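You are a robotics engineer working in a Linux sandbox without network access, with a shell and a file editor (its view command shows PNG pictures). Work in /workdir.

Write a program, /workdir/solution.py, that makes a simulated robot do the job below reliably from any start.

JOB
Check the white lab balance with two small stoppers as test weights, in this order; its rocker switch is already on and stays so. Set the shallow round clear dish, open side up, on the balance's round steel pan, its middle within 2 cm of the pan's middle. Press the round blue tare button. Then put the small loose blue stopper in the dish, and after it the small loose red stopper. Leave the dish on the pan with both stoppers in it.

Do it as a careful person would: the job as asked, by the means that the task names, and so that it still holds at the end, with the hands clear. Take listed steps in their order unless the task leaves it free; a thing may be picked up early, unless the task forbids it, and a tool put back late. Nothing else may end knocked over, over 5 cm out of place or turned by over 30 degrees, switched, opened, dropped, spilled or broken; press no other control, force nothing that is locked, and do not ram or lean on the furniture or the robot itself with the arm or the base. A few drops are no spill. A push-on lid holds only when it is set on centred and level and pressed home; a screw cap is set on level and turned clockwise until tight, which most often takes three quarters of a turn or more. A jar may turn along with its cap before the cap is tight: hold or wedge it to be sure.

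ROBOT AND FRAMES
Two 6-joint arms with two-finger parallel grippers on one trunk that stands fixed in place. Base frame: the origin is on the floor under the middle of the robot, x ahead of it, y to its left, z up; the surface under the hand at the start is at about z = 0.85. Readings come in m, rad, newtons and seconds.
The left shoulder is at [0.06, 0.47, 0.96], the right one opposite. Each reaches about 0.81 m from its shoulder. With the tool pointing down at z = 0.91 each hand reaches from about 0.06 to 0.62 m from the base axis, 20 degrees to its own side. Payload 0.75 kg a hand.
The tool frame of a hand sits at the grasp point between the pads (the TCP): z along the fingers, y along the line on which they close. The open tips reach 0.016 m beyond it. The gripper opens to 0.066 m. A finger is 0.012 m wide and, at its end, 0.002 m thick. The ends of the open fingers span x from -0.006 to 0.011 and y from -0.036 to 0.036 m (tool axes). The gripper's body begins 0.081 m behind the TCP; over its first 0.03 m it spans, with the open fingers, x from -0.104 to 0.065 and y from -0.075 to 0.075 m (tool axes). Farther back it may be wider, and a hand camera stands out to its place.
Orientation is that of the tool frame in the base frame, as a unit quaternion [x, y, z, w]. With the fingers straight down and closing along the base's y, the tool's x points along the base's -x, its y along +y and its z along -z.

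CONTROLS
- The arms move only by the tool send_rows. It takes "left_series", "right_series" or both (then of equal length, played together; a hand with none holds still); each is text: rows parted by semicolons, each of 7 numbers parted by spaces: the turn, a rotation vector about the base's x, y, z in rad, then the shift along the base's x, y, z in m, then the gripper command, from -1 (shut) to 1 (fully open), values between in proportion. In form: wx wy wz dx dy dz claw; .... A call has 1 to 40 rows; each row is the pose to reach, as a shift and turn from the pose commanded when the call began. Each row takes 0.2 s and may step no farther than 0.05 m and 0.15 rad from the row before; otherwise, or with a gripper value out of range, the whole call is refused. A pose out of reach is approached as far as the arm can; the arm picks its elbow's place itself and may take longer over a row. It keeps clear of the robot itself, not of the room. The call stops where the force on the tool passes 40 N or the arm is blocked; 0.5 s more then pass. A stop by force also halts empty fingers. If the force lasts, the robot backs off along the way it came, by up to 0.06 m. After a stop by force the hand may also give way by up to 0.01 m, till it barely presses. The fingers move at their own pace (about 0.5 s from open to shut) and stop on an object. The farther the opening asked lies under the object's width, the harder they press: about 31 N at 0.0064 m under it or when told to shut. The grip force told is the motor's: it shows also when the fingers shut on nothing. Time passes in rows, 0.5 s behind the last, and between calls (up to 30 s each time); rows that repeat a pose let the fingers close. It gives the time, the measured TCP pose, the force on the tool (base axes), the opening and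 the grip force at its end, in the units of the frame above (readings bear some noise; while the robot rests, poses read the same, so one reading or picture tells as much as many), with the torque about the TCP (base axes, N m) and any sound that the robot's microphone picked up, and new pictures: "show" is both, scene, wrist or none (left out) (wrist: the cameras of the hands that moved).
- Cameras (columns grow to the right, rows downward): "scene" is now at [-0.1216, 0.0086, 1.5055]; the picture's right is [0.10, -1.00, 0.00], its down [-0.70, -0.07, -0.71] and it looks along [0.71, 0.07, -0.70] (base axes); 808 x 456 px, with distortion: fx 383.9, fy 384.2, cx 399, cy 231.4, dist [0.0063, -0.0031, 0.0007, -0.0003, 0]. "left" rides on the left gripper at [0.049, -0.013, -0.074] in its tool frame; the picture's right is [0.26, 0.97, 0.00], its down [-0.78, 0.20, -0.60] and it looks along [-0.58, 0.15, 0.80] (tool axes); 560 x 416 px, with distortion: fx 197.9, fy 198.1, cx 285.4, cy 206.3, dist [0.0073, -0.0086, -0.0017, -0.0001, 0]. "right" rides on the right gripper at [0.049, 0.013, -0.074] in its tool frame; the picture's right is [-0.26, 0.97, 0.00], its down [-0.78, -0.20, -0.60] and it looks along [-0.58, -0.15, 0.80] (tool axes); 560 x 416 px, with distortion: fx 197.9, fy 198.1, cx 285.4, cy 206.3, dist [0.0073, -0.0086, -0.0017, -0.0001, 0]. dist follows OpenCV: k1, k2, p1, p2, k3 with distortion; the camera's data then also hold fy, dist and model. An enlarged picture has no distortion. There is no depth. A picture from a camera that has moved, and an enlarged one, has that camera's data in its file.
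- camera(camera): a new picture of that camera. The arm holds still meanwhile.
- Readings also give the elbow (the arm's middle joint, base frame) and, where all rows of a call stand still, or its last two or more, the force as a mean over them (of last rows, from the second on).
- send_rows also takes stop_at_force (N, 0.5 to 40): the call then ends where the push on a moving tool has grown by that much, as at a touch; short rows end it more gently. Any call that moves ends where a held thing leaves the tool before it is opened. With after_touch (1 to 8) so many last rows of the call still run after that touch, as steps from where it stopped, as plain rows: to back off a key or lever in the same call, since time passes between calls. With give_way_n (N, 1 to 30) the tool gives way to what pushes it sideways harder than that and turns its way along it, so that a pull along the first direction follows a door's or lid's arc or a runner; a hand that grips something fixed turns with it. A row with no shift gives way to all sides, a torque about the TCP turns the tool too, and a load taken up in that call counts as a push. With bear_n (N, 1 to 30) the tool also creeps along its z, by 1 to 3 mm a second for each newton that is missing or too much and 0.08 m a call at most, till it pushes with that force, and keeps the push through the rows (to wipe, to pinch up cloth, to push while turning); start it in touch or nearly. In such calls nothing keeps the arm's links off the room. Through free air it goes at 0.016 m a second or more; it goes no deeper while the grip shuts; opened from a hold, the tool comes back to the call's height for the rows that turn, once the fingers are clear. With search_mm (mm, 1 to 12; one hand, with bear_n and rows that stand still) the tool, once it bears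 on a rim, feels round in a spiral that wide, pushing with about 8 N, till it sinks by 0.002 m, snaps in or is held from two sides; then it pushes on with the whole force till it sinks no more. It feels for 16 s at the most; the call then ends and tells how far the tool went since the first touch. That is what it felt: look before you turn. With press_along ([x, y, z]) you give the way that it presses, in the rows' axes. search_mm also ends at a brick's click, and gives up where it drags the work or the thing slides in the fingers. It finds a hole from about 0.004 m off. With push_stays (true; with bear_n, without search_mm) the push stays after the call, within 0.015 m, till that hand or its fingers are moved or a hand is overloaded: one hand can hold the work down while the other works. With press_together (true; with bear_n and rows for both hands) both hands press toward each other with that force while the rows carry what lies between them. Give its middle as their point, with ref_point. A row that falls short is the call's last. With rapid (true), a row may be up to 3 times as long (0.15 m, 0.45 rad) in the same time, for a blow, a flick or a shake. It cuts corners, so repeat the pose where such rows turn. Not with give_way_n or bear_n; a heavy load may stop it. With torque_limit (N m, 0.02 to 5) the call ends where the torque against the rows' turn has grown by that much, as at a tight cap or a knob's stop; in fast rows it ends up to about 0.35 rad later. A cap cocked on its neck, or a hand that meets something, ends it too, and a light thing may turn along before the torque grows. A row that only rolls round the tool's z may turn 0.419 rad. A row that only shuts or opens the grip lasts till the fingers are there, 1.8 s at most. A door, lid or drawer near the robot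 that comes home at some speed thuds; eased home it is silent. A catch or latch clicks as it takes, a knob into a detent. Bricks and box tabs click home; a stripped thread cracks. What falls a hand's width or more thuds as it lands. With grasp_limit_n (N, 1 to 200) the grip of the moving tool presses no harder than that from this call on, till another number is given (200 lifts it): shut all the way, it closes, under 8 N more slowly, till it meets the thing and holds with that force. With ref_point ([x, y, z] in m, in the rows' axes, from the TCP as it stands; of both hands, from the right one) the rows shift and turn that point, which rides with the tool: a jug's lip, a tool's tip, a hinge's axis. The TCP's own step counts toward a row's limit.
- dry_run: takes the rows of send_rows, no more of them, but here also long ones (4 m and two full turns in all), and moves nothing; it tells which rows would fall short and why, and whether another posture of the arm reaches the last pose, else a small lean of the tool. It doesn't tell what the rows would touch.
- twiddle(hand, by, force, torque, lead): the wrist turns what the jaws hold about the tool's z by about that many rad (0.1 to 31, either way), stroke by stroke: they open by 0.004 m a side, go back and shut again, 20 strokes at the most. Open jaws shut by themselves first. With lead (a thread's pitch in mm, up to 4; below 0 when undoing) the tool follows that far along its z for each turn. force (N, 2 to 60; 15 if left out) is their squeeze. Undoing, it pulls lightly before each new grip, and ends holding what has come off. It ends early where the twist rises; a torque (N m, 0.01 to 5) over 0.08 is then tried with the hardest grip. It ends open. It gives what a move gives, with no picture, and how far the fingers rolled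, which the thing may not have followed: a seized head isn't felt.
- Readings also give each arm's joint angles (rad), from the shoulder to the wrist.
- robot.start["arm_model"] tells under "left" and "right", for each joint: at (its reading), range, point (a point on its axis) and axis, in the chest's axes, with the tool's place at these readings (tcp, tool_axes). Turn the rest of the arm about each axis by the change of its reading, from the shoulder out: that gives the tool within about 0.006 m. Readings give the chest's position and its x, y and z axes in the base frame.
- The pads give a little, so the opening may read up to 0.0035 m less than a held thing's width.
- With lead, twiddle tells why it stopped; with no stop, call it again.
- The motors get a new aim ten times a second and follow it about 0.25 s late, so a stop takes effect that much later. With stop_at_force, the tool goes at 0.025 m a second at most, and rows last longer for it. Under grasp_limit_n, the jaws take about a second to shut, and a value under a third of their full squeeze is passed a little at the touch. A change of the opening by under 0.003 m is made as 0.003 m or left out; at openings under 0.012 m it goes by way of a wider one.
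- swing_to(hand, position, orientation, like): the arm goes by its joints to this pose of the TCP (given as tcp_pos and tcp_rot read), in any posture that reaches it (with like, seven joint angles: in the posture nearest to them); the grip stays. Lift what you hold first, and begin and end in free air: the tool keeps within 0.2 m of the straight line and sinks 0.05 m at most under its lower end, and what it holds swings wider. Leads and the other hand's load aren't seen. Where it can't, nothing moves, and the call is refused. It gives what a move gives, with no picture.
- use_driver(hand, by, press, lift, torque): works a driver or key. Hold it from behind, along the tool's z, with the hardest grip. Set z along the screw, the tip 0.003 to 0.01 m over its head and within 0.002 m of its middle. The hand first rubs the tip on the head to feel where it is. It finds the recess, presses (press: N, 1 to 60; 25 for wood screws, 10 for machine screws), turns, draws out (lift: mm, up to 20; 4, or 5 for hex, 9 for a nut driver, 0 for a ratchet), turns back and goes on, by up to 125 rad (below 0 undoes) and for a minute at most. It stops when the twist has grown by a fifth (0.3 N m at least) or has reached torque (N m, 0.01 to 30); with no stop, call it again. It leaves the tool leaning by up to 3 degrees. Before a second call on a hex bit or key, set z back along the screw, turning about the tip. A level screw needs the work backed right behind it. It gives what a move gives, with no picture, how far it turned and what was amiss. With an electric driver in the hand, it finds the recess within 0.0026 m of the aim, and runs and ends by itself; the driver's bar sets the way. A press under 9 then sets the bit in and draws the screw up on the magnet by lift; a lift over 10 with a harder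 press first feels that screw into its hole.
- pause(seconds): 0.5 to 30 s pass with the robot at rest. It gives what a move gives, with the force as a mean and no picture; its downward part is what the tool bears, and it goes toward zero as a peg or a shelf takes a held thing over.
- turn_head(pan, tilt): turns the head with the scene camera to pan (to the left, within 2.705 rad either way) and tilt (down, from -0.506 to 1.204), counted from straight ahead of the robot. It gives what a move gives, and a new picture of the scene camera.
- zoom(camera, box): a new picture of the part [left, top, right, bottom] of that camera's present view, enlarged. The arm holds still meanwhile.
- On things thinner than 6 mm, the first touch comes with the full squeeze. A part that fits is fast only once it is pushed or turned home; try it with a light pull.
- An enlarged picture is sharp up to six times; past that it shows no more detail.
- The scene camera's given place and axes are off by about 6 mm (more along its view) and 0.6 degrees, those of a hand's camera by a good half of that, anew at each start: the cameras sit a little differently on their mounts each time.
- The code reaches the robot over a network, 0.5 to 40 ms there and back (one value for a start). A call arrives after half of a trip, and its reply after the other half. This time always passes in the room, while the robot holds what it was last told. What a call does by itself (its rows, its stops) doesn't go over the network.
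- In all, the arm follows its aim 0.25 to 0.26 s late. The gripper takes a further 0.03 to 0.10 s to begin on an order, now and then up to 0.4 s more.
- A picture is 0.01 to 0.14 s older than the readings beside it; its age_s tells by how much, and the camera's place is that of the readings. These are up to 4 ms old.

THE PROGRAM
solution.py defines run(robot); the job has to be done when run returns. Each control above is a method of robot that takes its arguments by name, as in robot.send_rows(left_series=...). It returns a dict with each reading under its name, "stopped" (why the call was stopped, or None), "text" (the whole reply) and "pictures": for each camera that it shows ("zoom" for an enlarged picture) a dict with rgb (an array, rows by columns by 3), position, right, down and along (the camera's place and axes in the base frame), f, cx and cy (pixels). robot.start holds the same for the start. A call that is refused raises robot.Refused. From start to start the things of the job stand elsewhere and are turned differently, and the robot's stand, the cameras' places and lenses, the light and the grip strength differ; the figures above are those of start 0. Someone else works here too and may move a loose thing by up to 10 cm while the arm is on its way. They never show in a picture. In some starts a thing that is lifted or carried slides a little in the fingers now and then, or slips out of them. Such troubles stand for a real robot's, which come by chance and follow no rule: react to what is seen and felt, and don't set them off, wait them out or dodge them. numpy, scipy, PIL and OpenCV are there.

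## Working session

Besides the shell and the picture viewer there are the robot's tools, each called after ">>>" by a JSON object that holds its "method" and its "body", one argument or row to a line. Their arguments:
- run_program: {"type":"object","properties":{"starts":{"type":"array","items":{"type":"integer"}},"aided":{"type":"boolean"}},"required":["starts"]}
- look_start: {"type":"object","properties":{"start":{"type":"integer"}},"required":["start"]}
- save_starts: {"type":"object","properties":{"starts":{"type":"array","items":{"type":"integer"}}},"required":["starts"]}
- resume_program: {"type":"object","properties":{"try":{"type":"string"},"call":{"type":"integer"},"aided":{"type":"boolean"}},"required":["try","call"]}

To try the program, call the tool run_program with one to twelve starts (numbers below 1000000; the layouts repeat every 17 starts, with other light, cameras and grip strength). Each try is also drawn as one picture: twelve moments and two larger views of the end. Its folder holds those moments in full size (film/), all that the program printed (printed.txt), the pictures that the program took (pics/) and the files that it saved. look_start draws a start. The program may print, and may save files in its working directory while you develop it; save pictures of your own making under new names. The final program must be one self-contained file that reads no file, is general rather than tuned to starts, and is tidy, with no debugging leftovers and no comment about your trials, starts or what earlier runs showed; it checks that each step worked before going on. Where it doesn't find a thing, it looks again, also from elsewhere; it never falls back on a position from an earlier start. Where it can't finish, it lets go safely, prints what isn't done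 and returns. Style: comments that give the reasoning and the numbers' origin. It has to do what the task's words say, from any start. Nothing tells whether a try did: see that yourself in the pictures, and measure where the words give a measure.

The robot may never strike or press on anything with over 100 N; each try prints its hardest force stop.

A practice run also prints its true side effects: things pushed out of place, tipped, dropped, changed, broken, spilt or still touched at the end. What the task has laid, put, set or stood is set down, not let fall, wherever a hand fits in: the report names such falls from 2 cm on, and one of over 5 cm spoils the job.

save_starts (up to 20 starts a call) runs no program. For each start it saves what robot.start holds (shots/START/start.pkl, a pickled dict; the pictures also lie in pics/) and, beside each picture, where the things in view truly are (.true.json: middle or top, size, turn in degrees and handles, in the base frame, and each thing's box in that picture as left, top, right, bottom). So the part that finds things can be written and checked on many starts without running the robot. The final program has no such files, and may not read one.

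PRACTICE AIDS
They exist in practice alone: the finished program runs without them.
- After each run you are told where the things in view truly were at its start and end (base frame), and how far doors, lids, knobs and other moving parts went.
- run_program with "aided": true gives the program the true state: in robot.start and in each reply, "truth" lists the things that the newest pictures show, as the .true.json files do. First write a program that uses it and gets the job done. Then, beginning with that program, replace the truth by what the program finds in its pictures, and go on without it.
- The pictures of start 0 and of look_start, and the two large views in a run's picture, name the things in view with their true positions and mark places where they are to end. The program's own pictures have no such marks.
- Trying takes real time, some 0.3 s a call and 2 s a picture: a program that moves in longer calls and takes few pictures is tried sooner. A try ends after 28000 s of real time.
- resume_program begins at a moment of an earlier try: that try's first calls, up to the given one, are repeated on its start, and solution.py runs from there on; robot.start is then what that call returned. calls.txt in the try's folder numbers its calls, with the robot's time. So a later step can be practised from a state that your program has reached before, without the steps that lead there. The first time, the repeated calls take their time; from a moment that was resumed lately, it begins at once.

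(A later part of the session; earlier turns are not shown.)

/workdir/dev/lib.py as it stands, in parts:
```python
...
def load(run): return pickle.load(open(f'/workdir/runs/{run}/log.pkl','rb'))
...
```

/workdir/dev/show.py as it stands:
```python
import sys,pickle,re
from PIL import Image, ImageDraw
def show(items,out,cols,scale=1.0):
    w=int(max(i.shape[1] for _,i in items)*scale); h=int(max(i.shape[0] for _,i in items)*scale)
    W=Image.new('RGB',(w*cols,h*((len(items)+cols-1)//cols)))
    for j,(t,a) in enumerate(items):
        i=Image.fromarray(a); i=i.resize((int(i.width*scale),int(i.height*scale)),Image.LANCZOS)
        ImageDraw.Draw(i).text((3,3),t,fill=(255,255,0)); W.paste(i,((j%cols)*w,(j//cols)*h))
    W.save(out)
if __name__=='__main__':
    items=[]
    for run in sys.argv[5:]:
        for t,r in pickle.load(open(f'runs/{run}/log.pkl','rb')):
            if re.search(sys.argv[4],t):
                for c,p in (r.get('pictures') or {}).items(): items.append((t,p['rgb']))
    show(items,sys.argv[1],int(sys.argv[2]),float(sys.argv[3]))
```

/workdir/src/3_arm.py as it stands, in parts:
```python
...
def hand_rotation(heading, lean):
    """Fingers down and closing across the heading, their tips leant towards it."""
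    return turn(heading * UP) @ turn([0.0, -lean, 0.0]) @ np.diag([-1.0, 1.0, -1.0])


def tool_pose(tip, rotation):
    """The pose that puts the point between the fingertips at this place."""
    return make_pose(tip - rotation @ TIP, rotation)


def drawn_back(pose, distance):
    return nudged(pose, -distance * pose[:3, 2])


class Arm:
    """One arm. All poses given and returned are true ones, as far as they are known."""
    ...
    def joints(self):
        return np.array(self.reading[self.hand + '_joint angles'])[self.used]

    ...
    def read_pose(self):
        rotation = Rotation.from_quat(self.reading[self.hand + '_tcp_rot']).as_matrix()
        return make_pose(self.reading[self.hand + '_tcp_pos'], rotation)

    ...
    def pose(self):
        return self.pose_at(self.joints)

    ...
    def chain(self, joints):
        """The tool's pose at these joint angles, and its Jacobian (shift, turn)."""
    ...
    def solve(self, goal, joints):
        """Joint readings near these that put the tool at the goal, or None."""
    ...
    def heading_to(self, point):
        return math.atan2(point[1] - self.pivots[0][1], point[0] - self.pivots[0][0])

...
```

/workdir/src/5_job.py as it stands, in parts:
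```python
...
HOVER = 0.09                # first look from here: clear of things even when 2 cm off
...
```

>>> {"method": "run_program", "body": {
  "starts": [2,3,6,7,8,9],
  "aided": true
}}

```text
start 2: the program ran to its end; ended at 146 s after 106 calls; force stops 0; side effects: none; picture: runs/008_start2/film.png
truly, at the start (base frame, m): petri dish middle [0.294, 0.132, 0.857], turned 88.0 degrees; balance pan top [0.62, 0.26, 0.913], turned -90.0 degrees; balance tare button middle [0.51, 0.226, 0.904], slid to -0.0 (shut 0.0, open 0.002); spare stopper middle [0.265, -0.053, 0.859], turned 141.0 degrees; spare stopper middle [0.342, 0.212, 0.859], turned 102.0 degrees; glass thermometer middle [0.41, -0.005, 0.854], turned 0.0 degrees; balance power switch middle [0.51, 0.195, 0.903], turned to 9.0 degrees (shut -9.0, open 9.0); hotplate stir dial middle [0.488, -0.055, 0.9], turned to 0.0 degrees (shut 0.0, open 180.0); lab balance middle [0.585, 0.26, 0.878], turned -90.0 degrees; balance pan middle [0.62, 0.26, 0.907], turned -90.0 degrees; hotplate heat dial middle [0.488, 0.035, 0.9], turned to 270.0 degrees (shut 270.0, open 0.0); block heater power switch middle [0.478, -0.184, 0.878], turned to -9.0 degrees (shut -9.0, open 9.0); block heater timer button middle [0.477, -0.228, 0.878], slid to -0.0 (shut 0.0, open 0.002); block heater temperature dial middle [0.468, -0.308, 0.883], turned to 0.0 degrees (shut 0.0, open 110.0); hotplate middle [0.63, -0.01, 0.9], turned -90.0 degrees; block heater middle [0.57, -0.25, 0.91], turned -90.0 degrees
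truly, at the end (base frame, m): petri dish middle [0.628, 0.248, 0.92], turned 116.0 degrees; balance pan top [0.62, 0.26, 0.913], turned -90.0 degrees; balance tare button middle [0.51, 0.226, 0.904], slid to -0.0 (shut 0.0, open 0.002); spare stopper middle [0.644, 0.246, 0.926], turned 150.0 degrees; spare stopper middle [0.614, 0.245, 0.926], turned 140.0 degrees; colorimeter filter dial middle [0.514, -0.516, 0.921], turned to 0.0 degrees (shut 0.0, open 110.0); colorimeter read button middle [0.51, -0.461, 0.912], slid to -0.0 (shut 0.0, open 0.002); colorimeter zero button middle [0.51, -0.423, 0.912], slid to -0.0 (shut 0.0, open 0.002); colorimeter power switch middle [0.479, -0.52, 0.881], turned to -9.0 degrees (shut -9.0, open 9.0); block heater temperature dial middle [0.468, -0.308, 0.883], turned to 0.0 degrees (shut 0.0, open 110.0); vortex mixer mode dial middle [0.478, -0.647, 0.883], turned to 50.0 degrees (shut 0.0, open 100.0); colorimeter lid middle [0.619, -0.435, 0.96], turned to -0.0 degrees (shut 0.0, open 100.0); cream colorimeter middle [0.575, -0.475, 0.88], turned -90.0 degrees; vortex mixer speed dial middle [0.478, -0.702, 0.883], turned to 0.0 degrees (shut 0.0, open 140.0); vortex mixer cup middle [0.577, -0.675, 0.951], slid to -0.0 (shut 0.0, open 0.003); block heater timer button middle [0.477, -0.228, 0.878], slid to -0.0 (shut 0.0, open 0.002)
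truly, parts that move: balance tare button slides from 0 (shut) to 2 (open) mm: -0 at the start, -0 to 2.5 on the way, -0 at the end; balance power switch turns from -9 (shut) to 9 (open) degrees: 9 at the start, 9 to 9 on the way, 9 at the end; hotplate stir dial turns from 0 (shut) to 180 (open) degrees: 0 at the start, 0 to 0 on the way, 0 at the end; hotplate heat dial turns from 270 (shut) to 0 (open) degrees: 270 at the start, 270 to 270 on the way, 270 at the end; block heater power switch turns from -9 (shut) to 9 (open) degrees: -9 at the start, -9 to -9 on the way, -9 at the end; block heater timer button slides from 0 (shut) to 2 (open) mm: -0 at the start, -0 to -0 on the way, -0 at the end; block heater temperature dial turns from 0 (shut) to 110 (open) degrees: 0 at the start, 0 to 0 on the way, 0 at the end; colorimeter lid turns from 0 (shut) to 100 (open) degrees: -0 at the start, -0 to -0 on the way, -0 at the end
Done.

start 3: the program ran to its end; ended at 241 s after 175 calls; force stops 2, the hardest at 40 N; side effects: none; picture: runs/008_start3/film.png
truly, at the start (base frame, m): petri dish middle [0.301, 0.052, 0.857], turned 77.0 degrees; balance pan top [0.62, 0.26, 0.913], turned -90.0 degrees; balance tare button middle [0.51, 0.226, 0.904], slid to -0.0 (shut 0.0, open 0.002); spare stopper middle [0.438, -0.092, 0.859], turned 5.0 degrees; spare stopper middle [0.435, 0.232, 0.859], turned -172.0 degrees; glass thermometer middle [0.41, -0.005, 0.854], turned 0.0 degrees; hotplate stir dial middle [0.488, -0.055, 0.9], turned to 0.0 degrees (shut 0.0, open 180.0); hotplate heat dial middle [0.488, 0.035, 0.9], turned to 270.0 degrees (shut 270.0, open 0.0); block heater power switch middle [0.477, -0.184, 0.878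], turned to -9.0 degrees (shut -9.0, open 9.0); balance power switch middle [0.51, 0.195, 0.903], turned to 9.0 degrees (shut -9.0, open 9.0); block heater timer button middle [0.477, -0.228, 0.878], slid to -0.0 (shut 0.0, open 0.002); block heater temperature dial middle [0.468, -0.308, 0.883], turned to 0.0 degrees (shut 0.0, open 110.0); lab balance middle [0.585, 0.26, 0.878], turned -90.0 degrees; hotplate middle [0.63, -0.01, 0.9], turned -90.0 degrees; block heater middle [0.57, -0.25, 0.91], turned -90.0 degrees; balance pan middle [0.62, 0.26, 0.907], turned -90.0 degrees
truly, at the end (base frame, m): petri dish middle [0.624, 0.26, 0.92], turned 109.0 degrees; balance pan top [0.621, 0.259, 0.913], turned -89.0 degrees; balance tare button middle [0.51, 0.226, 0.904], slid to -0.0 (shut 0.0, open 0.002); spare stopper middle [0.636, 0.256, 0.926], turned 107.0 degrees; spare stopper middle [0.61, 0.259, 0.926], turned -161.0 degrees; colorimeter filter dial middle [0.514, -0.516, 0.921], turned to 0.0 degrees (shut 0.0, open 110.0); colorimeter read button middle [0.51, -0.461, 0.912], slid to -0.0 (shut 0.0, open 0.002); colorimeter zero button middle [0.51, -0.423, 0.912], slid to -0.0 (shut 0.0, open 0.002); colorimeter power switch middle [0.478, -0.52, 0.881], turned to -9.0 degrees (shut -9.0, open 9.0); block heater temperature dial middle [0.468, -0.308, 0.883], turned to 0.0 degrees (shut 0.0, open 110.0); vortex mixer mode dial middle [0.477, -0.648, 0.883], turned to 50.0 degrees (shut 0.0, open 100.0); colorimeter lid middle [0.619, -0.435, 0.96], turned to -0.0 degrees (shut 0.0, open 100.0); cream colorimeter middle [0.575, -0.475, 0.88], turned -90.0 degrees; vortex mixer cup middle [0.577, -0.675, 0.951], slid to -0.0 (shut 0.0, open 0.003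); vortex mixer speed dial middle [0.477, -0.703, 0.883], turned to 0.0 degrees (shut 0.0, open 140.0); block heater timer button middle [0.477, -0.228, 0.878], slid to -0.0 (shut 0.0, open 0.002)
truly, parts that move: balance tare button slides from 0 (shut) to 2 (open) mm: -0 at the start, -0 to 2.5 on the way, -0 at the end; hotplate stir dial turns from 0 (shut) to 180 (open) degrees: 0 at the start, 0 to 0 on the way, 0 at the end; hotplate heat dial turns from 270 (shut) to 0 (open) degrees: 270 at the start, 270 to 270 on the way, 270 at the end; block heater power switch turns from -9 (shut) to 9 (open) degrees: -9 at the start, -9 to -9 on the way, -9 at the end; balance power switch turns from -9 (shut) to 9 (open) degrees: 9 at the start, 9 to 9 on the way, 9 at the end; block heater timer button slides from 0 (shut) to 2 (open) mm: -0 at the start, -0 to -0 on the way, -0 at the end; block heater temperature dial turns from 0 (shut) to 110 (open) degrees: 0 at the start, 0 to 0 on the way, 0 at the end; colorimeter zero button slides from 0 (shut) to 2 (open) mm: -0 at the start, -0 to -0 on the way, -0 at the end
Setback: the left arm was stopped (stopped in row 5 (left hand): the force on the tool passed its limit at 40 N (the readings are from after the stop); the commanded pose is now the measured one)
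Setback: the way is out of the left arm's reach
Setback: the left arm was stopped (stopped in row 5 (left hand): the force on the tool passed its limit at 40 N (the readings are from after the stop); the commanded pose is now the measured one)
Setback: the way is out of the left arm's reach
Done.

start 6: the program ran to its end; ended at 163 s after 123 calls; force stops 0; side effects: none; picture: runs/008_start6/film.png
truly, at the start (base frame, m): petri dish middle [0.316, 0.137, 0.857], turned 89.0 degrees; balance pan top [0.62, 0.26, 0.913], turned -90.0 degrees; balance tare button middle [0.51, 0.226, 0.904], slid to -0.0 (shut 0.0, open 0.002); spare stopper middle [0.362, -0.199, 0.859], turned 91.0 degrees; spare stopper middle [0.341, 0.255, 0.859], turned -25.0 degrees; glass thermometer middle [0.41, -0.005, 0.854], turned 0.0 degrees; hotplate stir dial middle [0.488, -0.055, 0.9], turned to 0.0 degrees (shut 0.0, open 180.0); hotplate heat dial middle [0.488, 0.035, 0.9], turned to 270.0 degrees (shut 270.0, open 0.0); balance power switch middle [0.51, 0.195, 0.903], turned to 9.0 degrees (shut -9.0, open 9.0); lab balance middle [0.585, 0.26, 0.878], turned -90.0 degrees; block heater power switch middle [0.477, -0.184, 0.878], turned to -9.0 degrees (shut -9.0, open 9.0); balance pan middle [0.62, 0.26, 0.907], turned -90.0 degrees; hotplate middle [0.63, -0.01, 0.9], turned -90.0 degrees; block heater middle [0.57, -0.25, 0.91], turned -90.0 degrees
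truly, at the end (base frame, m): petri dish middle [0.631, 0.258, 0.92], turned 141.0 degrees; balance pan top [0.62, 0.26, 0.913], turned -90.0 degrees; balance tare button middle [0.51, 0.226, 0.904], slid to -0.0 (shut 0.0, open 0.002); spare stopper middle [0.647, 0.252, 0.926], turned 140.0 degrees; spare stopper middle [0.621, 0.262, 0.926], turned -6.0 degrees; colorimeter filter dial middle [0.514, -0.516, 0.921], turned to 0.0 degrees (shut 0.0, open 110.0); colorimeter read button middle [0.51, -0.461, 0.912], slid to -0.0 (shut 0.0, open 0.002); colorimeter zero button middle [0.51, -0.423, 0.912], slid to -0.0 (shut 0.0, open 0.002); colorimeter power switch middle [0.478, -0.52, 0.881], turned to -9.0 degrees (shut -9.0, open 9.0); block heater temperature dial middle [0.468, -0.308, 0.883], turned to 0.0 degrees (shut 0.0, open 110.0); vortex mixer mode dial middle [0.477, -0.648, 0.883], turned to 50.0 degrees (shut 0.0, open 100.0); colorimeter lid middle [0.619, -0.435, 0.96], turned to -0.0 degrees (shut 0.0, open 100.0); cream colorimeter middle [0.575, -0.475, 0.88], turned -90.0 degrees; vortex mixer speed dial middle [0.477, -0.703, 0.883], turned to 0.0 degrees (shut 0.0, open 140.0); vortex mixer cup middle [0.577, -0.675, 0.951], slid to -0.0 (shut 0.0, open 0.003); block heater timer button middle [0.477, -0.228, 0.878], slid to -0.0 (shut 0.0, open 0.002)
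truly, parts that move: balance tare button slides from 0 (shut) to 2 (open) mm: -0 at the start, -0 to 2.5 on the way, -0 at the end; hotplate stir dial turns from 0 (shut) to 180 (open) degrees: 0 at the start, 0 to 0 on the way, 0 at the end; hotplate heat dial turns from 270 (shut) to 0 (open) degrees: 270 at the start, 270 to 270 on the way, 270 at the end; balance power switch turns from -9 (shut) to 9 (open) degrees: 9 at the start, 9 to 9 on the way, 9 at the end; block heater power switch turns from -9 (shut) to 9 (open) degrees: -9 at the start, -9 to -9 on the way, -9 at the end; colorimeter filter dial turns from 0 (shut) to 110 (open) degrees: 0 at the start, 0 to 0 on the way, 0 at the end; colorimeter read button slides from 0 (shut) to 2 (open) mm: -0 at the start, -0 to -0 on the way, -0 at the end; colorimeter zero button slides from 0 (shut) to 2 (open) mm: -0 at the start, -0 to -0 on the way, -0 at the end
Setback: the blue stopper is not where it was
Done.

start 7: the program ran to its end; ended at 216 s after 147 calls; force stops 11, the hardest at 40 N; side effects: none; picture: runs/008_start7/film.png
truly, at the start (base frame, m): petri dish middle [0.286, 0.183, 0.857], turned 169.0 degrees; balance pan top [0.62, 0.26, 0.913], turned -90.0 degrees; balance tare button middle [0.51, 0.226, 0.904], slid to -0.0 (shut 0.0, open 0.002); spare stopper middle [0.375, -0.175, 0.859], turned -87.0 degrees; spare stopper middle [0.438, 0.345, 0.859], turned -1.0 degrees; colorimeter read button middle [0.51, -0.461, 0.912], slid to -0.0 (shut 0.0, open 0.002); colorimeter filter dial middle [0.514, -0.516, 0.921], turned to 0.0 degrees (shut 0.0, open 110.0); colorimeter zero button middle [0.51, -0.423, 0.912], slid to -0.0 (shut 0.0,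 open 0.002); colorimeter power switch middle [0.479, -0.52, 0.881], turned to -9.0 degrees (shut -9.0, open 9.0); block heater temperature dial middle [0.468, -0.308, 0.883], turned to 0.0 degrees (shut 0.0, open 110.0); cream colorimeter middle [0.575, -0.475, 0.88], turned -90.0 degrees; colorimeter lid middle [0.619, -0.435, 0.96], turned to -0.0 degrees (shut 0.0, open 100.0); vortex mixer mode dial middle [0.478, -0.647, 0.883], turned to 50.0 degrees (shut 0.0, open 100.0); vortex mixer speed dial middle [0.478, -0.702, 0.883], turned to 0.0 degrees (shut 0.0, open 140.0); vortex mixer middle [0.565, -0.675, 0.893], turned -90.0 degrees; block heater timer button middle [0.477, -0.228, 0.878], slid to -0.0 (shut 0.0, open 0.002)
truly, at the end (base frame, m): petri dish middle [0.629, 0.255, 0.92], turned -170.0 degrees; balance pan top [0.62, 0.26, 0.913], turned -90.0 degrees; balance tare button middle [0.51, 0.226, 0.904], slid to -0.0 (shut 0.0, open 0.002); spare stopper middle [0.297, -0.19, 0.859], turned -94.0 degrees; spare stopper middle [0.438, 0.345, 0.859], turned -1.0 degrees; block heater power switch middle [0.478, -0.184, 0.878], turned to -9.0 degrees (shut -9.0, open 9.0); block heater timer button middle [0.477, -0.228, 0.878], slid to -0.0 (shut 0.0, open 0.002); glass thermometer middle [0.41, -0.005, 0.854], turned 0.0 degrees; hotplate stir dial middle [0.488, -0.055, 0.9], turned to 0.0 degrees (shut 0.0, open 180.0); block heater temperature dial middle [0.468, -0.308, 0.883], turned to 0.0 degrees (shut 0.0, open 110.0); hotplate heat dial middle [0.488, 0.035, 0.9], turned to 270.0 degrees (shut 270.0, open 0.0); block heater middle [0.57, -0.25, 0.91], turned -90.0 degrees; colorimeter filter dial middle [0.514, -0.516, 0.921], turned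 to 0.0 degrees (shut 0.0, open 110.0); colorimeter read button middle [0.51, -0.461, 0.912], slid to -0.0 (shut 0.0, open 0.002); colorimeter zero button middle [0.51, -0.423, 0.912], slid to -0.0 (shut 0.0, open 0.002); colorimeter power switch middle [0.479, -0.52, 0.881], turned to -9.0 degrees (shut -9.0, open 9.0)
truly, parts that move: balance tare button slides from 0 (shut) to 2 (open) mm: -0 at the start, -0 to 2.5 on the way, -0 at the end; colorimeter read button slides from 0 (shut) to 2 (open) mm: -0 at the start, -0 to -0 on the way, -0 at the end; colorimeter filter dial turns from 0 (shut) to 110 (open) degrees: 0 at the start, 0 to 0 on the way, 0 at the end; colorimeter zero button slides from 0 (shut) to 2 (open) mm: -0 at the start, -0 to -0 on the way, -0 at the end; colorimeter power switch turns from -9 (shut) to 9 (open) degrees: -9 at the start, -9 to -9 on the way, -9 at the end; block heater temperature dial turns from 0 (shut) to 110 (open) degrees: 0 at the start, 0 to 0 on the way, 0 at the end; colorimeter lid turns from 0 (shut) to 100 (open) degrees: -0 at the start, -0 to -0 on the way, -0 at the end; vortex mixer mode dial turns from 0 (shut) to 100 (open) degrees: 50 at the start, 50 to 50 on the way, 50 at the end
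ack: the left arm was stopped (stopped in row 3 (left hand): the force on the tool passed its limit at 40 N (the readings are from after the stop); the commanded pose is now the measured one)
Setback: the way is out of the left arm's reach
Setback: the left arm was stopped (stopped in row 3 (left hand): the force on the tool passed its limit at 40 N (the readings are from after the stop); the commanded pose is now the measured one)
Setback: the way is out of the left arm's reach
Setback: the left arm was stopped (stopped in row 4 (left hand): the force on the tool passed its limit at 40 N (the readings are from after the stop); the commanded pose is now the measured one)
Setback: the left arm was stopped (stopped in row 4 (left hand): the force on the tool passed its limit at 40 N (the readings are from after the stop); the commanded pose is now the measured one)
Setback: the way is out of the left arm's reach
Setback: the left arm was stopped (stopped in row 4 (left hand): the force on the tool passed its limit at 40 N (the readings are from after the stop); the commanded pose is now the measured one)
Setback: the way is out of the left arm's reach
Setback: the left arm was stopped (stopped in row 4 (left hand): the force on the tool passed its limit at 40 N (the readings are from after the stop); the commanded pose is now the measured one)
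Setback: the left arm was stopped (stopped in row 4 (left hand): the force on the tool passed its limit at 40 N (the readings are from after the stop); the commanded pose is now the measured one)
Setback: the way is out of the left arm's reach
Setback: the left arm was stopped (stopped in row 4 (left hand): the force on the tool passed its limit at 40 N (the readings are from after the stop); the commanded pose is now the measured one)
Setback: the left arm was stopped (stopped in row 4 (left hand): the force on the tool passed its limit at 40 N (the readings are from after the stop); the commanded pose is now the measured one)
Setback: the way is out of the left arm's reach
Setback: the left arm was stopped (stopped in row 4 (left hand): the force on the tool passed its limit at 40 N (the readings are from after the stop); the commanded pose is now the measured one)
Setback: the left arm was stopped (stopped in row 4 (left hand): the force on the tool passed its limit at 40 N (the readings are from after the stop); the commanded pose is now the measured one)
Not done: blue stopper in the dish, red stopper in the dish

start 8: the program ran to its end; ended at 172 s after 130 calls; force stops 0; side effects: none; picture: runs/008_start8/film.png
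truly, at the start (base frame, m): petri dish middle [0.368, 0.147, 0.857], turned -1.0 degrees; balance pan top [0.62, 0.26, 0.913], turned -90.0 degrees; balance tare button middle [0.51, 0.226, 0.904], slid to -0.0 (shut 0.0, open 0.002); spare stopper middle [0.259, 0.013, 0.859], turned 149.0 degrees; spare stopper middle [0.405, 0.306, 0.859], turned 76.0 degrees; glass thermometer middle [0.41, -0.005, 0.854], turned 0.0 degrees; hotplate stir dial middle [0.488, -0.055, 0.9], turned to 0.0 degrees (shut 0.0, open 180.0); hotplate heat dial middle [0.488, 0.035, 0.9], turned to 270.0 degrees (shut 270.0, open 0.0); balance power switch middle [0.51, 0.195, 0.903], turned to 9.0 degrees (shut -9.0, open 9.0); block heater power switch middle [0.478, -0.184, 0.878], turned to -9.0 degrees (shut -9.0, open 9.0); lab balance middle [0.585, 0.26, 0.878], turned -90.0 degrees; balance pan middle [0.62, 0.26, 0.907], turned -90.0 degrees; block heater timer button middle [0.477, -0.228, 0.878], slid to -0.0 (shut 0.0, open 0.002); hotplate middle [0.63, -0.01, 0.9], turned -90.0 degrees; block heater temperature dial middle [0.468, -0.308, 0.883], turned to 0.0 degrees (shut 0.0, open 110.0); block heater middle [0.57, -0.25, 0.91], turned -90.0 degrees
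truly, at the end (base frame, m): petri dish middle [0.621, 0.255, 0.92], turned 12.0 degrees; balance pan top [0.621, 0.26, 0.913], turned -89.0 degrees; balance tare button middle [0.51, 0.226, 0.904], slid to -0.0 (shut 0.0, open 0.002); spare stopper middle [0.639, 0.249, 0.926], turned 144.0 degrees; spare stopper middle [0.605, 0.258, 0.926], turned 99.0 degrees; colorimeter filter dial middle [0.514, -0.516, 0.921], turned to 0.0 degrees (shut 0.0, open 110.0); colorimeter read button middle [0.51, -0.461, 0.912], slid to -0.0 (shut 0.0, open 0.002); colorimeter zero button middle [0.51, -0.423, 0.912], slid to -0.0 (shut 0.0, open 0.002); colorimeter power switch middle [0.479, -0.52, 0.881], turned to -9.0 degrees (shut -9.0, open 9.0); block heater temperature dial middle [0.468, -0.308, 0.883], turned to 0.0 degrees (shut 0.0, open 110.0); vortex mixer mode dial middle [0.478, -0.647, 0.883], turned to 50.0 degrees (shut 0.0, open 100.0); colorimeter lid middle [0.619, -0.435, 0.96], turned to -0.0 degrees (shut 0.0, open 100.0); cream colorimeter middle [0.575, -0.475, 0.88], turned -90.0 degrees; vortex mixer speed dial middle [0.478, -0.702, 0.883], turned to 0.0 degrees (shut 0.0, open 140.0); vortex mixer cup middle [0.577, -0.675, 0.951], slid to -0.0 (shut 0.0, open 0.003); vortex mixer middle [0.565, -0.675, 0.893], turned -90.0 degrees
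truly, parts that move: balance tare button slides from 0 (shut) to 2 (open) mm: -0 at the start, -0 to 2.5 on the way, -0 at the end; hotplate stir dial turns from 0 (shut) to 180 (open) degrees: 0 at the start, 0 to 0 on the way, 0 at the end; hotplate heat dial turns from 270 (shut) to 0 (open) degrees: 270 at the start, 270 to 270 on the way, 270 at the end; balance power switch turns from -9 (shut) to 9 (open) degrees: 9 at the start, 9 to 9 on the way, 9 at the end; block heater power switch turns from -9 (shut) to 9 (open) degrees: -9 at the start, -9 to -9 on the way, -9 at the end; block heater timer button slides from 0 (shut) to 2 (open) mm: -0 at the start, -0 to -0 on the way, -0 at the end; block heater temperature dial turns from 0 (shut) to 110 (open) degrees: 0 at the start, 0 to 0 on the way, 0 at the end; colorimeter zero button slides from 0 (shut) to 2 (open) mm: -0 at the start, -0 to -0 on the way, -0 at the end
Setback: the left arm was stopped (stopped in row 6 (left hand): the held thing left the tool; the commanded pose is now the measured one)
Setback: the fingers met something on their way down
Done.

start 9: the program ran to its end; ended at 143 s after 106 calls; force stops 0; side effects: none; picture: runs/008_start9/film.png
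truly, at the start (base frame, m): petri dish middle [0.276, 0.177, 0.857], turned -151.0 degrees; balance pan top [0.62, 0.26, 0.913], turned -90.0 degrees; balance tare button middle [0.51, 0.226, 0.904], slid to -0.0 (shut 0.0, open 0.002); spare stopper middle [0.307, -0.043, 0.859], turned -112.0 degrees; spare stopper middle [0.363, 0.245, 0.859], turned 111.0 degrees; glass thermometer middle [0.41, -0.005, 0.854], turned 0.0 degrees; hotplate stir dial middle [0.488, -0.055, 0.9], turned to 0.0 degrees (shut 0.0, open 180.0); hotplate heat dial middle [0.488, 0.035, 0.9], turned to 270.0 degrees (shut 270.0, open 0.0); block heater power switch middle [0.477, -0.184, 0.878], turned to -9.0 degrees (shut -9.0, open 9.0); block heater timer button middle [0.477, -0.228, 0.878], slid to -0.0 (shut 0.0, open 0.002); balance power switch middle [0.51, 0.195, 0.903], turned to 9.0 degrees (shut -9.0, open 9.0); hotplate middle [0.63, -0.01, 0.9], turned -90.0 degrees; block heater temperature dial middle [0.468, -0.308, 0.883], turned to 0.0 degrees (shut 0.0, open 110.0); block heater middle [0.57, -0.25, 0.91], turned -90.0 degrees; lab balance middle [0.585, 0.26, 0.878], turned -90.0 degrees; balance pan middle [0.62, 0.26, 0.907], turned -90.0 degrees
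truly, at the end (base frame, m): petri dish middle [0.627, 0.252, 0.92], turned -127.0 degrees; balance pan top [0.621, 0.26, 0.913], turned -90.0 degrees; balance tare button middle [0.51, 0.226, 0.904], slid to -0.0 (shut 0.0, open 0.002); spare stopper middle [0.638, 0.246, 0.926], turned -71.0 degrees; spare stopper middle [0.613, 0.256, 0.926], turned 131.0 degrees; colorimeter filter dial middle [0.514, -0.516, 0.921], turned to 0.0 degrees (shut 0.0, open 110.0); colorimeter read button middle [0.51, -0.461, 0.912], slid to -0.0 (shut 0.0, open 0.002); colorimeter zero button middle [0.51, -0.423, 0.912], slid to -0.0 (shut 0.0, open 0.002); colorimeter power switch middle [0.478, -0.52, 0.881], turned to -9.0 degrees (shut -9.0, open 9.0); block heater temperature dial middle [0.468, -0.308, 0.883], turned to 0.0 degrees (shut 0.0, open 110.0); vortex mixer mode dial middle [0.477, -0.648, 0.883], turned to 50.0 degrees (shut 0.0, open 100.0); colorimeter lid middle [0.619, -0.435, 0.96], turned to -0.0 degrees (shut 0.0, open 100.0); cream colorimeter middle [0.575, -0.475, 0.88], turned -90.0 degrees; vortex mixer speed dial middle [0.477, -0.703, 0.883], turned to 0.0 degrees (shut 0.0, open 140.0); vortex mixer cup middle [0.577, -0.675, 0.951], slid to -0.0 (shut 0.0, open 0.003); block heater timer button middle [0.477, -0.228, 0.878], slid to -0.0 (shut 0.0, open 0.002)
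truly, parts that move: balance tare button slides from 0 (shut) to 2 (open) mm: -0 at the start, -0 to 2.5 on the way, -0 at the end; hotplate stir dial turns from 0 (shut) to 180 (open) degrees: 0 at the start, 0 to 0 on the way, 0 at the end; hotplate heat dial turns from 270 (shut) to 0 (open) degrees: 270 at the start, 270 to 270 on the way, 270 at the end; block heater power switch turns from -9 (shut) to 9 (open) degrees: -9 at the start, -9 to -9 on the way, -9 at the end; block heater timer button slides from 0 (shut) to 2 (open) mm: -0 at the start, -0 to -0 on the way, -0 at the end; balance power switch turns from -9 (shut) to 9 (open) degrees: 9 at the start, 9 to 9 on the way, 9 at the end; block heater temperature dial turns from 0 (shut) to 110 (open) degrees: 0 at the start, 0 to 0 on the way, 0 at the end; colorimeter filter dial turns from 0 (shut) to 110 (open) degrees: 0 at the start, 0 to 0 on the way, 0 at the end
Done.
```

```bash
cd /workdir; grep -B3 -A3 SETBACK runs/008_start3/notes.txt | cut -c1-170 | head -70; echo =====;  grep -B3 -A3 SETBACK runs/008_start7/notes.txt | cut -c1-170 | head -50
```

```text
[62 85s] move l to [ 0.449 -0.099  0.858] err [-1.2  1.7 -2.8] rot 0.4 F [-16.3  30.5   0.4] w 0.036 
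[63 86s] move l to [ 0.449 -0.099  0.858] err [-0.2  0.2 -0.8] rot 0.3 F [-16.7  28.8  -0.6] w 0.036 
[64 87s] set_opening 0.0 w 0.0129 grip 25.9 
[65 88s] move SETBACK the left arm was stopped (stopped in row 5 (left hand): the force on the tool passed its limit at 40 N (the readings are from after the stop); the c
[65 88s] load SETBACK the left arm was stopped (stopped in row 5 (left hand): the force on the tool passed its limit at 40 N (the readings are from after the stop); the c
[66 90s] move l to [ 0.45  -0.098  0.869] err [  0.7   2.9 -11. ] rot 1.1 F [-10.1  18.2   1.5] w 0.0129 
[67 91s] move l to [ 0.451 -0.095  0.854] err [2.  0.1 3.5] rot 0.4 F [-4.7  6.   2.5] w 0.0129 
[68 92s] move l to [ 0.453 -0.095  0.858] err [ 1.7 -0.5  0.5] rot 0.7 F [-6.  11.5 -2.1] w 0.0129 
[68 92s] push_down held back 3.5  tip [ 0.4543 -0.0959  0.8583] F [-6.  11.5 -2.1] 
[69 93s] set_opening 0.0269 w 0.0269 grip 0.1 
[69 93s] move SETBACK the way is out of the left arm's reach
[69 93s] set_down SETBACK the way is out of the left arm's reach
[69 93s] let_go SETBACK the way is out of the left arm's reach
[70 96s] move l to [ 0.351 -0.058  1.02 ] err [  2.9  -1.  -17.8] rot 1.9 F [ 4.3 -9.7 -4.5] w 0.0269 
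[71 100s] move l to [0.297 0.47  1.134] err [ 1.9 -0.  21.5] rot 1.9 F [ -9.8  -1.7 -13.3] w 0.0269 
[75 101s] survey bal [0.5171 0.2337] dish [0.6317 0.2693 0.9255] {'blue': (array([ 0.451 , -0.0819,  0.863 ]), 0.13, False), 'red': (array([0.4427, 0.239 , 0.863 ]), 0.17
--
[83 114s] move l to [ 0.454 -0.096  0.858] err [ 0.7 -0.9  1.1] rot 0.2 F [-15.7  30.4  -1.3] w 0.0357 
[84 115s] move l to [ 0.454 -0.096  0.858] err [ 0.8 -2.3  1.2] rot 0.7 F [ 5.7 -8.1 -2.8] w 0.0357 
[85 117s] set_opening 0.0 w 0.0129 grip 26.5 
[86 118s] move SETBACK the left arm was stopped (stopped in row 5 (left hand): the force on the tool passed its limit at 40 N (the readings are from after the stop); the 
[86 118s] load SETBACK the left arm was stopped (stopped in row 5 (left hand): the force on the tool passed its limit at 40 N (the readings are from after the stop); the 
[87 119s] move l to [ 0.454 -0.098  0.871] err [  2.    2.8 -11.1] rot 0.9 F [-14.3  25.4   0.6] w 0.0129 
[88 120s] move l to [ 0.456 -0.095  0.856] err [ 0.6 -3.3  3.3] rot 0.9 F [  6.2 -13.8   3.2] w 0.0129 
[89 121s] move l to [ 0.457 -0.098  0.86 ] err [ 2.1 -2.9 11.3] rot 1.3 F [ 3.2 -9.7  2.4] w 0.0129 
[89 121s] push_down held back 3.3  tip [ 0.4591 -0.1012  0.8715] F [ 3.2 -9.7  2.4] 
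[90 123s] set_opening 0.0269 w 0.0269 grip 0.1 
[90 123s] move SETBACK the way is out of the left arm's reach
[90 123s] set_down SETBACK the way is out of the left arm's reach
[90 123s] let_go SETBACK the way is out of the left arm's reach
[91 125s] move l to [ 0.356 -0.06   1.02 ] err [  4.3   1.  -20. ] rot 2.4 F [  7.6 -18.   -0.1] w 0.0269 
[92 130s] move l to [0.297 0.47  1.134] err [ 1.1  0.5 19.8] rot 1.6 F [-10.   -2.  -13.4] w 0.0269 
[96 131s] survey bal [0.517  0.2336] dish [0.6317 0.2692 0.9255] {'blue': (array([ 0.4539, -0.0856,  0.863 ]), 0.15, False), 'red': (array([0.4425, 0.239 , 0.863 ]), 0.15
=====
[58 79s] fit_stopper misfit 0.07 axis [0. 0. 1.]
[58 79s] learn seen [ 0.3783 -0.1785  0.8674] n [0. 0. 1.] -> [ 0.3789 -0.1791  0.8632] belief [  3  -4  -4   8 -17 -27   0   0  -4]
[59 81s] move l to [ 0.372 -0.167  0.883] err [-0.7  2.9 -2.1] rot 0.5 F [-16.1  33.3  -2.4] w 0.0358 
[60 81s] sight_stopper SETBACK the blue stopper is not where it was
[60 81s] close_in SETBACK the blue stopper is not where it was
[60 81s] load SETBACK the blue stopper is not where it was
[61 82s] move SETBACK the left arm was stopped (stopped in row 3 (left hand): the force on the tool passed its limit at 40 N (the readings are from after the stop); the c
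[61 82s] survey SETBACK the left arm was stopped (stopped in row 3 (left hand): the force on the tool passed its limit at 40 N (the readings are from after the stop); the
[62 84s] move l to [ 0.323 -0.08   1.02 ] err [  2.3  -2.8 -12.8] rot 1.2 F [ 11.9 -23.8   4.2] w 0.0358 
[63 89s] move l to [0.297 0.47  1.134] err [ 1.7  1.4 15.3] rot 0.7 F [ -8.5  -0.8 -10.9] w 0.0358 
[67 90s] survey bal [0.5129 0.2315] dish [0.6346 0.26   0.9255] {'blue': (array([ 0.2964, -0.1844,  0.863 ]), 0.14, False), 'red': (array([0.4419, 0.3513, 0.863 ]), 0.1, 
--
[73 101s] fit_stopper misfit 0.10 axis [0. 0. 1.]
[73 101s] fit_stopper misfit 0.07 axis [0. 0. 1.]
[73 101s] learn seen [ 0.3002 -0.1928  0.8638] n [0. 0. 1.] -> [ 0.3007 -0.1927  0.863 ] belief [  2  -3  -4   8 -17 -28   0   0  -4]
[73 101s] move SETBACK the way is out of the left arm's reach
[73 101s] close_in SETBACK the way is out of the left arm's reach
[73 101s] load SETBACK the way is out of the left arm's reach
[74 102s] move SETBACK the left arm was stopped (stopped in row 3 (left hand): the force on the tool passed its limit at 40 N (the readings are from after the stop); the 
[74 102s] survey SETBACK the left arm was stopped (stopped in row 3 (left hand): the force on the tool passed its limit at 40 N (the readings are from after the stop); th
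[75 105s] move l to [ 0.267 -0.102  1.02 ] err [  1.7  -3.5 -13.2] rot 1.6 F [ 10.9 -28.8   6. ] w 0.0358 
[76 109s] move l to [0.297 0.47  1.134] err [ 0.4  3.7 15.8] rot 0.7 F [-10.4  -1.2 -13.5] w 0.0358 
[80 110s] survey bal [0.5129 0.2315] dish [0.6346 0.2601 0.9255] {'blue': (array([ 0.2965, -0.1845,  0.863 ]), 0.15, False), 'red': (array([0.4419, 0.3514, 0.863 ]), 0.11
--
[87 123s] fit_stopper misfit 0.09 axis [0. 0. 1.]
[87 123s] fit_stopper misfit 0.07 axis [0. 0. 1.]
[87 123s] learn seen [ 0.2995 -0.1921  0.8636] n [0. 0. 1.] -> [ 0.2998 -0.192   0.8631] belief [  1  -3  -1   8 -17 -28   0   0  -4]
[87 123s] move SETBACK the way is out of the left arm's reach
[87 123s] close_in SETBACK the way is out of the left arm's reach
[87 123s] load SETBACK the way is out of the left arm's reach
[88 124s] move SETBACK the left arm was stopped (stopped in row 4 (left hand): the force on the tool passed its limit at 40 N (the readings are from after the stop); the 
[88 124s] survey SETBACK the left arm was stopped (stopped in row 4 (left hand): the force on the tool passed its limit at 40 N (the readings are from after the stop); th
[89 126s] move SETBACK the left arm was stopped (stopped in row 4 (left hand): the force on the tool passed its limit at 40 N (the readings are from after the stop); the 
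[89 126s] survey SETBACK the left arm was stopped (stopped in row 4 (left hand): the force on the tool passed its limit at 40 N (the readings are from after the stop); th
[90 128s] move l to [ 0.268 -0.097  1.02 ] err [  1.9  -6.3 -12.8] rot 1.0 F [ 10.9 -27.6   5.5] w 0.0358 
[91 132s] move l to [0.297 0.47  1.134] err [ 0.   2.9 16.7] rot 0.7 F [-10.4  -0.9 -13.4] w 0.0358 
[95 134s] survey bal [0.5129 0.2315] dish [0.6345 0.2601 0.9255] {'blue': (array([ 0.2965, -0.1846,  0.863 ]), 0.15, False), 'red': (array([0.4419, 0.3513, 0.863 ]), 0.11
--
[102 146s] fit_stopper misfit 0.10 axis [0. 0. 1.]
[102 146s] fit_stopper misfit 0.07 axis [0. 0. 1.]
[102 146s] learn seen [ 0.3004 -0.1922  0.8642] n [0. 0. 1.] -> [ 0.3013 -0.1919  0.8629] belief [  0  -2  -3   9 -18 -30   0   0  -4]
[102 146s] move SETBACK the way is out of the left arm's reach
[102 146s] close_in SETBACK the way is out of the left arm's reach
[102 146s] load SETBACK the way is out of the left arm's reach
[103 147s] move SETBACK the left arm was stopped (stopped in row 4 (left hand): the force on the tool passed its limit at 40 N (the readings are from after the stop); the
[103 147s] survey SETBACK the left arm was stopped (stopped in row 4 (left hand): the force on the tool passed its limit at 40 N (the readings are from after the stop); t
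[104 149s] move l to [ 0.27  -0.105  1.02 ] err [  3.   -3.5 -16.2] rot 1.6 F [  9.8 -28.5   5.2] w 0.0358 
[105 154s] move l to [0.297 0.47  1.134] err [ 0.5  3.  18.3] rot 1.0 F [ -9.8  -1.2 -14.4] w 0.0358 
[109 155s] survey bal [0.5129 0.2315] dish [0.6346 0.2601 0.9255] {'blue': (array([ 0.2965, -0.1845,  0.863 ]), 0.13, False), 'red': (array([0.442 , 0.3513, 0.863 ]), 0.1
--
```

```bash
cd /workdir; cat > /tmp/t.py <<'P'
exec(open('/workdir/dev/lib.py').read())
class R: pass
rows=[]
for d in sorted(glob.glob('runs/00[78]*')):
    log,views=load(d.split('/')[-1]); rb=R(); rb.start=log[0][2]; a=Arm(rb,'left')
    for i,(n,k,r) in enumerate(log):
        if n=='send_rows' and 'left_series' in k:
            a.reading=r; pose,J=a.chain(a.joints)
            reach=np.linalg.norm(pose[:3,3]-a.pivots[1])
            tau=J.T@np.r_[a.force,r['left_moment']]
            rows.append((a.joints[2],np.linalg.norm(a.force),np.linalg.norm(np.linalg.inv(J.T)[:3],2),*np.abs(tau),int(d.split('t')[-1])))
rows=np.array(rows)
for lo in np.arange(0.3,1.8,0.1):
    m=(rows[:,0]>=lo)&(rows[:,0]<lo+0.1)
    if m.any(): print('%.1f n=%d Fmax %.1f F90 %.1f gain %.1f'%(lo,m.sum(),rows[m,1].max(),np.percentile(rows[m,1],90),rows[m,2].mean()), np.percentile(rows[m,3:9],90,axis=0).round(2))
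# elbow at the places of the job
for name,tip,lean in (('pan',[0.635,0.255,0.96],20),('pan',[0.635,0.255,0.92],20),('pan',[0.635,0.255,0.92],30),('button',[0.51,0.226,0.91],20),('s',[0.45,0.02,0.858],25),('s',[0.44,-0.09,0.858],35),('s',[0.3,-0.11,0.858],20),('s',[0.3,-0.19,0.858],35)):
    g=tool_pose(np.array(tip),hand_rotation(a.heading_to(tip),np.radians(lean)))
    sh=a.heading_to(tip)*a.axes[0][2]
    print(name,tip,lean,a.solve(g,np.array([sh,0.6,1.4,0,0.9,sh])))
print(a.pivots, a.limits)
P
python /tmp/t.py; grep -h best_plan runs/008*/notes.txt | cut -c1-90 | awk '{print $4,$6,$8,$10,$12}' | tr '\n' ';'
```

```text
0.3 n=5 Fmax 29.3 F90 28.3 gain 50.7 [1.37 3.35 5.11 0.19 5.26 0.04]
0.4 n=19 Fmax 35.8 F90 34.3 gain 31.2 [2.96 4.02 6.07 0.2  6.34 0.06]
0.5 n=25 Fmax 37.7 F90 37.6 gain 22.5 [1.85 4.74 7.8  0.3  6.57 0.05]
0.6 n=16 Fmax 37.1 F90 36.4 gain 18.1 [2.07 4.35 7.81 0.23 6.49 0.07]
0.7 n=27 Fmax 37.3 F90 34.1 gain 14.5 [0.79 5.08 7.96 0.26 6.38 0.07]
0.8 n=64 Fmax 35.6 F90 32.7 gain 12.5 [0.83 6.31 7.78 0.25 5.89 0.06]
0.9 n=77 Fmax 31.4 F90 27.9 gain 10.9 [0.81 6.77 7.81 0.22 5.26 0.06]
1.0 n=65 Fmax 30.4 F90 26.1 gain 9.8 [0.97 7.82 8.76 0.26 4.76 0.06]
1.1 n=35 Fmax 26.3 F90 23.3 gain 8.7 [0.71 7.39 7.93 0.38 4.17 0.05]
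1.2 n=12 Fmax 23.7 F90 21.8 gain 8.0 [1.29 4.06 5.33 0.39 4.18 0.07]
1.3 n=24 Fmax 23.7 F90 21.2 gain 7.4 [0.83 3.46 6.08 0.27 4.21 0.05]
1.4 n=43 Fmax 19.8 F90 16.9 gain 6.9 [0.59 4.41 5.5  0.25 3.42 0.05]
1.5 n=132 Fmax 32.0 F90 17.4 gain 6.5 [0.66 4.24 5.71 0.34 3.34 0.07]
1.6 n=39 Fmax 39.5 F90 19.1 gain 6.2 [0.48 5.11 5.96 0.29 2.81 0.07]
1.7 n=15 Fmax 18.7 F90 15.5 gain 5.8 [0.62 3.37 5.07 0.22 3.38 0.08]
pan [0.635, 0.255, 0.96] 20 [ 0.3579  0.7241  0.7851 -0.0001  1.2841 -0.0007]
pan [0.635, 0.255, 0.92] 20 [ 0.3579  0.7251  0.9167 -0.0001  1.1515 -0.0007]
pan [0.635, 0.255, 0.92] 30 [ 0.3579  0.5895  1.2096 -0.      0.8196 -0.0007]
button [0.51, 0.226, 0.91] 20 [ 0.497   0.3562  1.578  -0.      0.8591 -0.0007]
s [0.45, 0.02, 0.858] 25 [ 0.8569  0.6437  1.3005 -0.      0.7618 -0.0007]
s [0.44, -0.09, 0.858] 35 [ 0.9747  0.8535  0.973  -0.      0.705  -0.0007]
s [0.3, -0.11, 0.858] 20 [ 1.1786  0.8329  0.9256 -0.      1.0347 -0.0007]
s [0.3, -0.19, 0.858] 35 [ 1.2222  0.9901  0.7088 -0.      0.8326 -0.0007]
[[0.0602 0.4701 0.912 ]
 [0.0602 0.4701 0.96  ]
 [0.0342 0.4846 1.2644]
 [0.2016 0.3913 1.3217]
 [0.2853 0.3446 1.3503]
 [0.2847 0.3449 1.2456]] [[-3.0543  3.0543]
 [-1.8151  1.2217]
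 [ 0.0349  3.1067]
 [-3.0543  3.0543]
 [-1.8326  2.1991]
 [-3.0543  3.0543]]
left 0.016 -50 20 0.24;left 0.016 -30 20 0.50;left 0.016 -19 20 0.44;left 0.05 -40 20 0.23;left 0.016 0 20 0.54;left 0.05 -50 20 0.35;left 0.016 -20 35 0.13;left 0.016 -20 35 0.14;left 0.008 -20 35 0.11;right 0.016 0 25 0.55;right 0.03 61 25 0.42;left 0.05 -60 20 0.42;left 0.012 -20 20 0.37;left 0.016 -30 25 0.23;left 0.012 -20 25 0.57;left 0.016 -60 20 0.26;left    ;right 0.03 40 20 0.24;left 0.05 -70 25 0.15;left 0.016 -21 25 0.48;left 0.05 -40 20 0.20;left 0.016 -20 20 0.52;left 0.05 -40 20 0.20;left 0.03 -60 35 0.01;left 0.03 -70 30 0.02;left 0.03 -70 30 0.02;left 0.03 -70 30 0.01;left 0.03 -70 30 0.02;left 0.03 -70 30 0.02;left 0.03 -70 30 0.02;left 0.05 -50 20 0.29;left 0.03 -40 20 0.31;left 0.03 -40 20 0.30;left 0.016 -10 20 0.67;left 0.012 -20 20 0.26;left 0.05 -20 20 0.24;left 0.016 -20 20 0.48;left 0.03 -50 20 0.20;left 0.05 -60 20 0.51;left 0.016 -19 20 0.39;left 0.05 -40 20 0.23;left 0.016 -20 20 0.51;
```

```bash
cd /workdir; cat > /tmp/t.py <<'P'
exec(open('/workdir/dev/lib.py').read())
class R: pass
for d in sorted(glob.glob('runs/00[78]*')):
    log,views=load(d.split('/')[-1]); rb=R(); rb.start=log[0][2]; a=Arm(rb,'left'); out=[]
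    for i,(n,k,r) in enumerate(log):
        if n=='send_rows' and 'left_series' in k:
            a.reading=r
            if a.read_pose[0,3]>0.56: out.append((np.linalg.norm(a.force),a.joints[2]))
    print(d[5:],[(round(f),round(float(e),2)) for f,e in sorted(out)[-4:]])
for tip in ([0.3,0.356,0.858],[0.22,0.36,0.858],[0.29,0.2,0.858],[0.2,0.2,0.858],[0.3,0.05,0.858],[0.3,-0.05,0.858],[0.3,-0.11,0.858],[0.44,-0.04,0.858],[0.635,0.255,0.965]):
  s=''
  for lean in (20,25,30,35):
    g=tool_pose(np.array(tip),hand_rotation(a.heading_to(tip),np.radians(lean)))
    sh=a.heading_to(tip)*a.axes[0][2]
    for gg in (g,drawn_back(g,HOVER)):
        q=a.solve(gg,np.array([sh,0.6,1.4,0,0.9,sh])); s+=' None' if q is None else ' %.2f/%.2f'%(q[2],q[4])
    s+=' |'
  print(tip,s)
P
python /tmp/t.py
```

```text
007_start0 [(23, 0.99), (24, 1.07), (25, 1.0), (27, 0.87)]
007_start1 [(26, 0.85), (26, 1.03), (28, 0.79), (28, 0.98)]
007_start12 [(27, 0.85), (27, 0.92), (28, 0.86), (29, 0.68)]
007_start4 [(27, 0.89), (27, 0.92), (30, 0.78), (31, 0.87)]
008_start2 [(30, 0.87), (31, 0.83), (32, 0.56), (36, 0.64)]
008_start3 [(28, 0.97), (34, 0.77), (36, 0.58), (37, 0.75)]
008_start6 [(30, 0.92), (30, 0.9), (30, 1.02), (31, 0.87)]
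008_start7 [(18, 0.86), (20, 0.93), (27, 0.97), (31, 0.87)]
008_start8 [(29, 0.8), (32, 0.52), (32, 0.78), (32, 0.57)]
008_start9 [(29, 0.91), (29, 0.87), (31, 0.75), (32, 0.73)]
[0.3, 0.356, 0.858]  2.60/0.48 2.49/0.90 | 2.66/0.37 2.58/0.82 | 2.73/0.25 2.66/0.75 | 2.79/0.12 2.75/0.67 |
[0.22, 0.36, 0.858]  2.80/0.57 2.64/1.09 | 2.86/0.49 2.70/1.06 | 2.93/0.41 2.77/1.04 | 2.99/0.32 2.83/1.04 |
[0.29, 0.2, 0.858]  2.30/0.50 2.25/0.82 | 2.37/0.37 2.35/0.70 | 2.44/0.24 2.44/0.58 | 2.50/0.10 2.54/0.46 |
[0.2, 0.2, 0.858]  2.47/0.48 2.39/0.85 | 2.54/0.35 2.49/0.75 | 2.61/0.23 2.58/0.65 | 2.67/0.09 2.67/0.55 |
[0.3, 0.05, 0.858]  1.78/0.66 1.78/0.87 | 1.87/0.52 1.90/0.73 | 1.95/0.39 2.02/0.58 | 2.02/0.24 2.13/0.43 |
[0.3, -0.05, 0.858]  1.32/0.85 1.36/1.01 | 1.43/0.70 1.51/0.85 | 1.53/0.55 1.65/0.68 | 1.62/0.41 1.77/0.52 |
[0.3, -0.11, 0.858]  0.93/1.03 1.00/1.16 | 1.08/0.86 1.20/0.97 | 1.21/0.70 1.37/0.79 | 1.32/0.54 1.51/0.61 |
[0.44, -0.04, 0.858]  0.85/1.07 0.93/1.19 | 1.02/0.89 1.14/0.99 | 1.15/0.73 1.32/0.81 | 1.27/0.56 1.47/0.63 |
[0.635, 0.255, 0.965]  0.76/1.30 0.65/1.51 | 0.96/1.12 0.95/1.28 | 1.11/0.95 1.16/1.09 | 1.24/0.79 1.33/0.91 |
```

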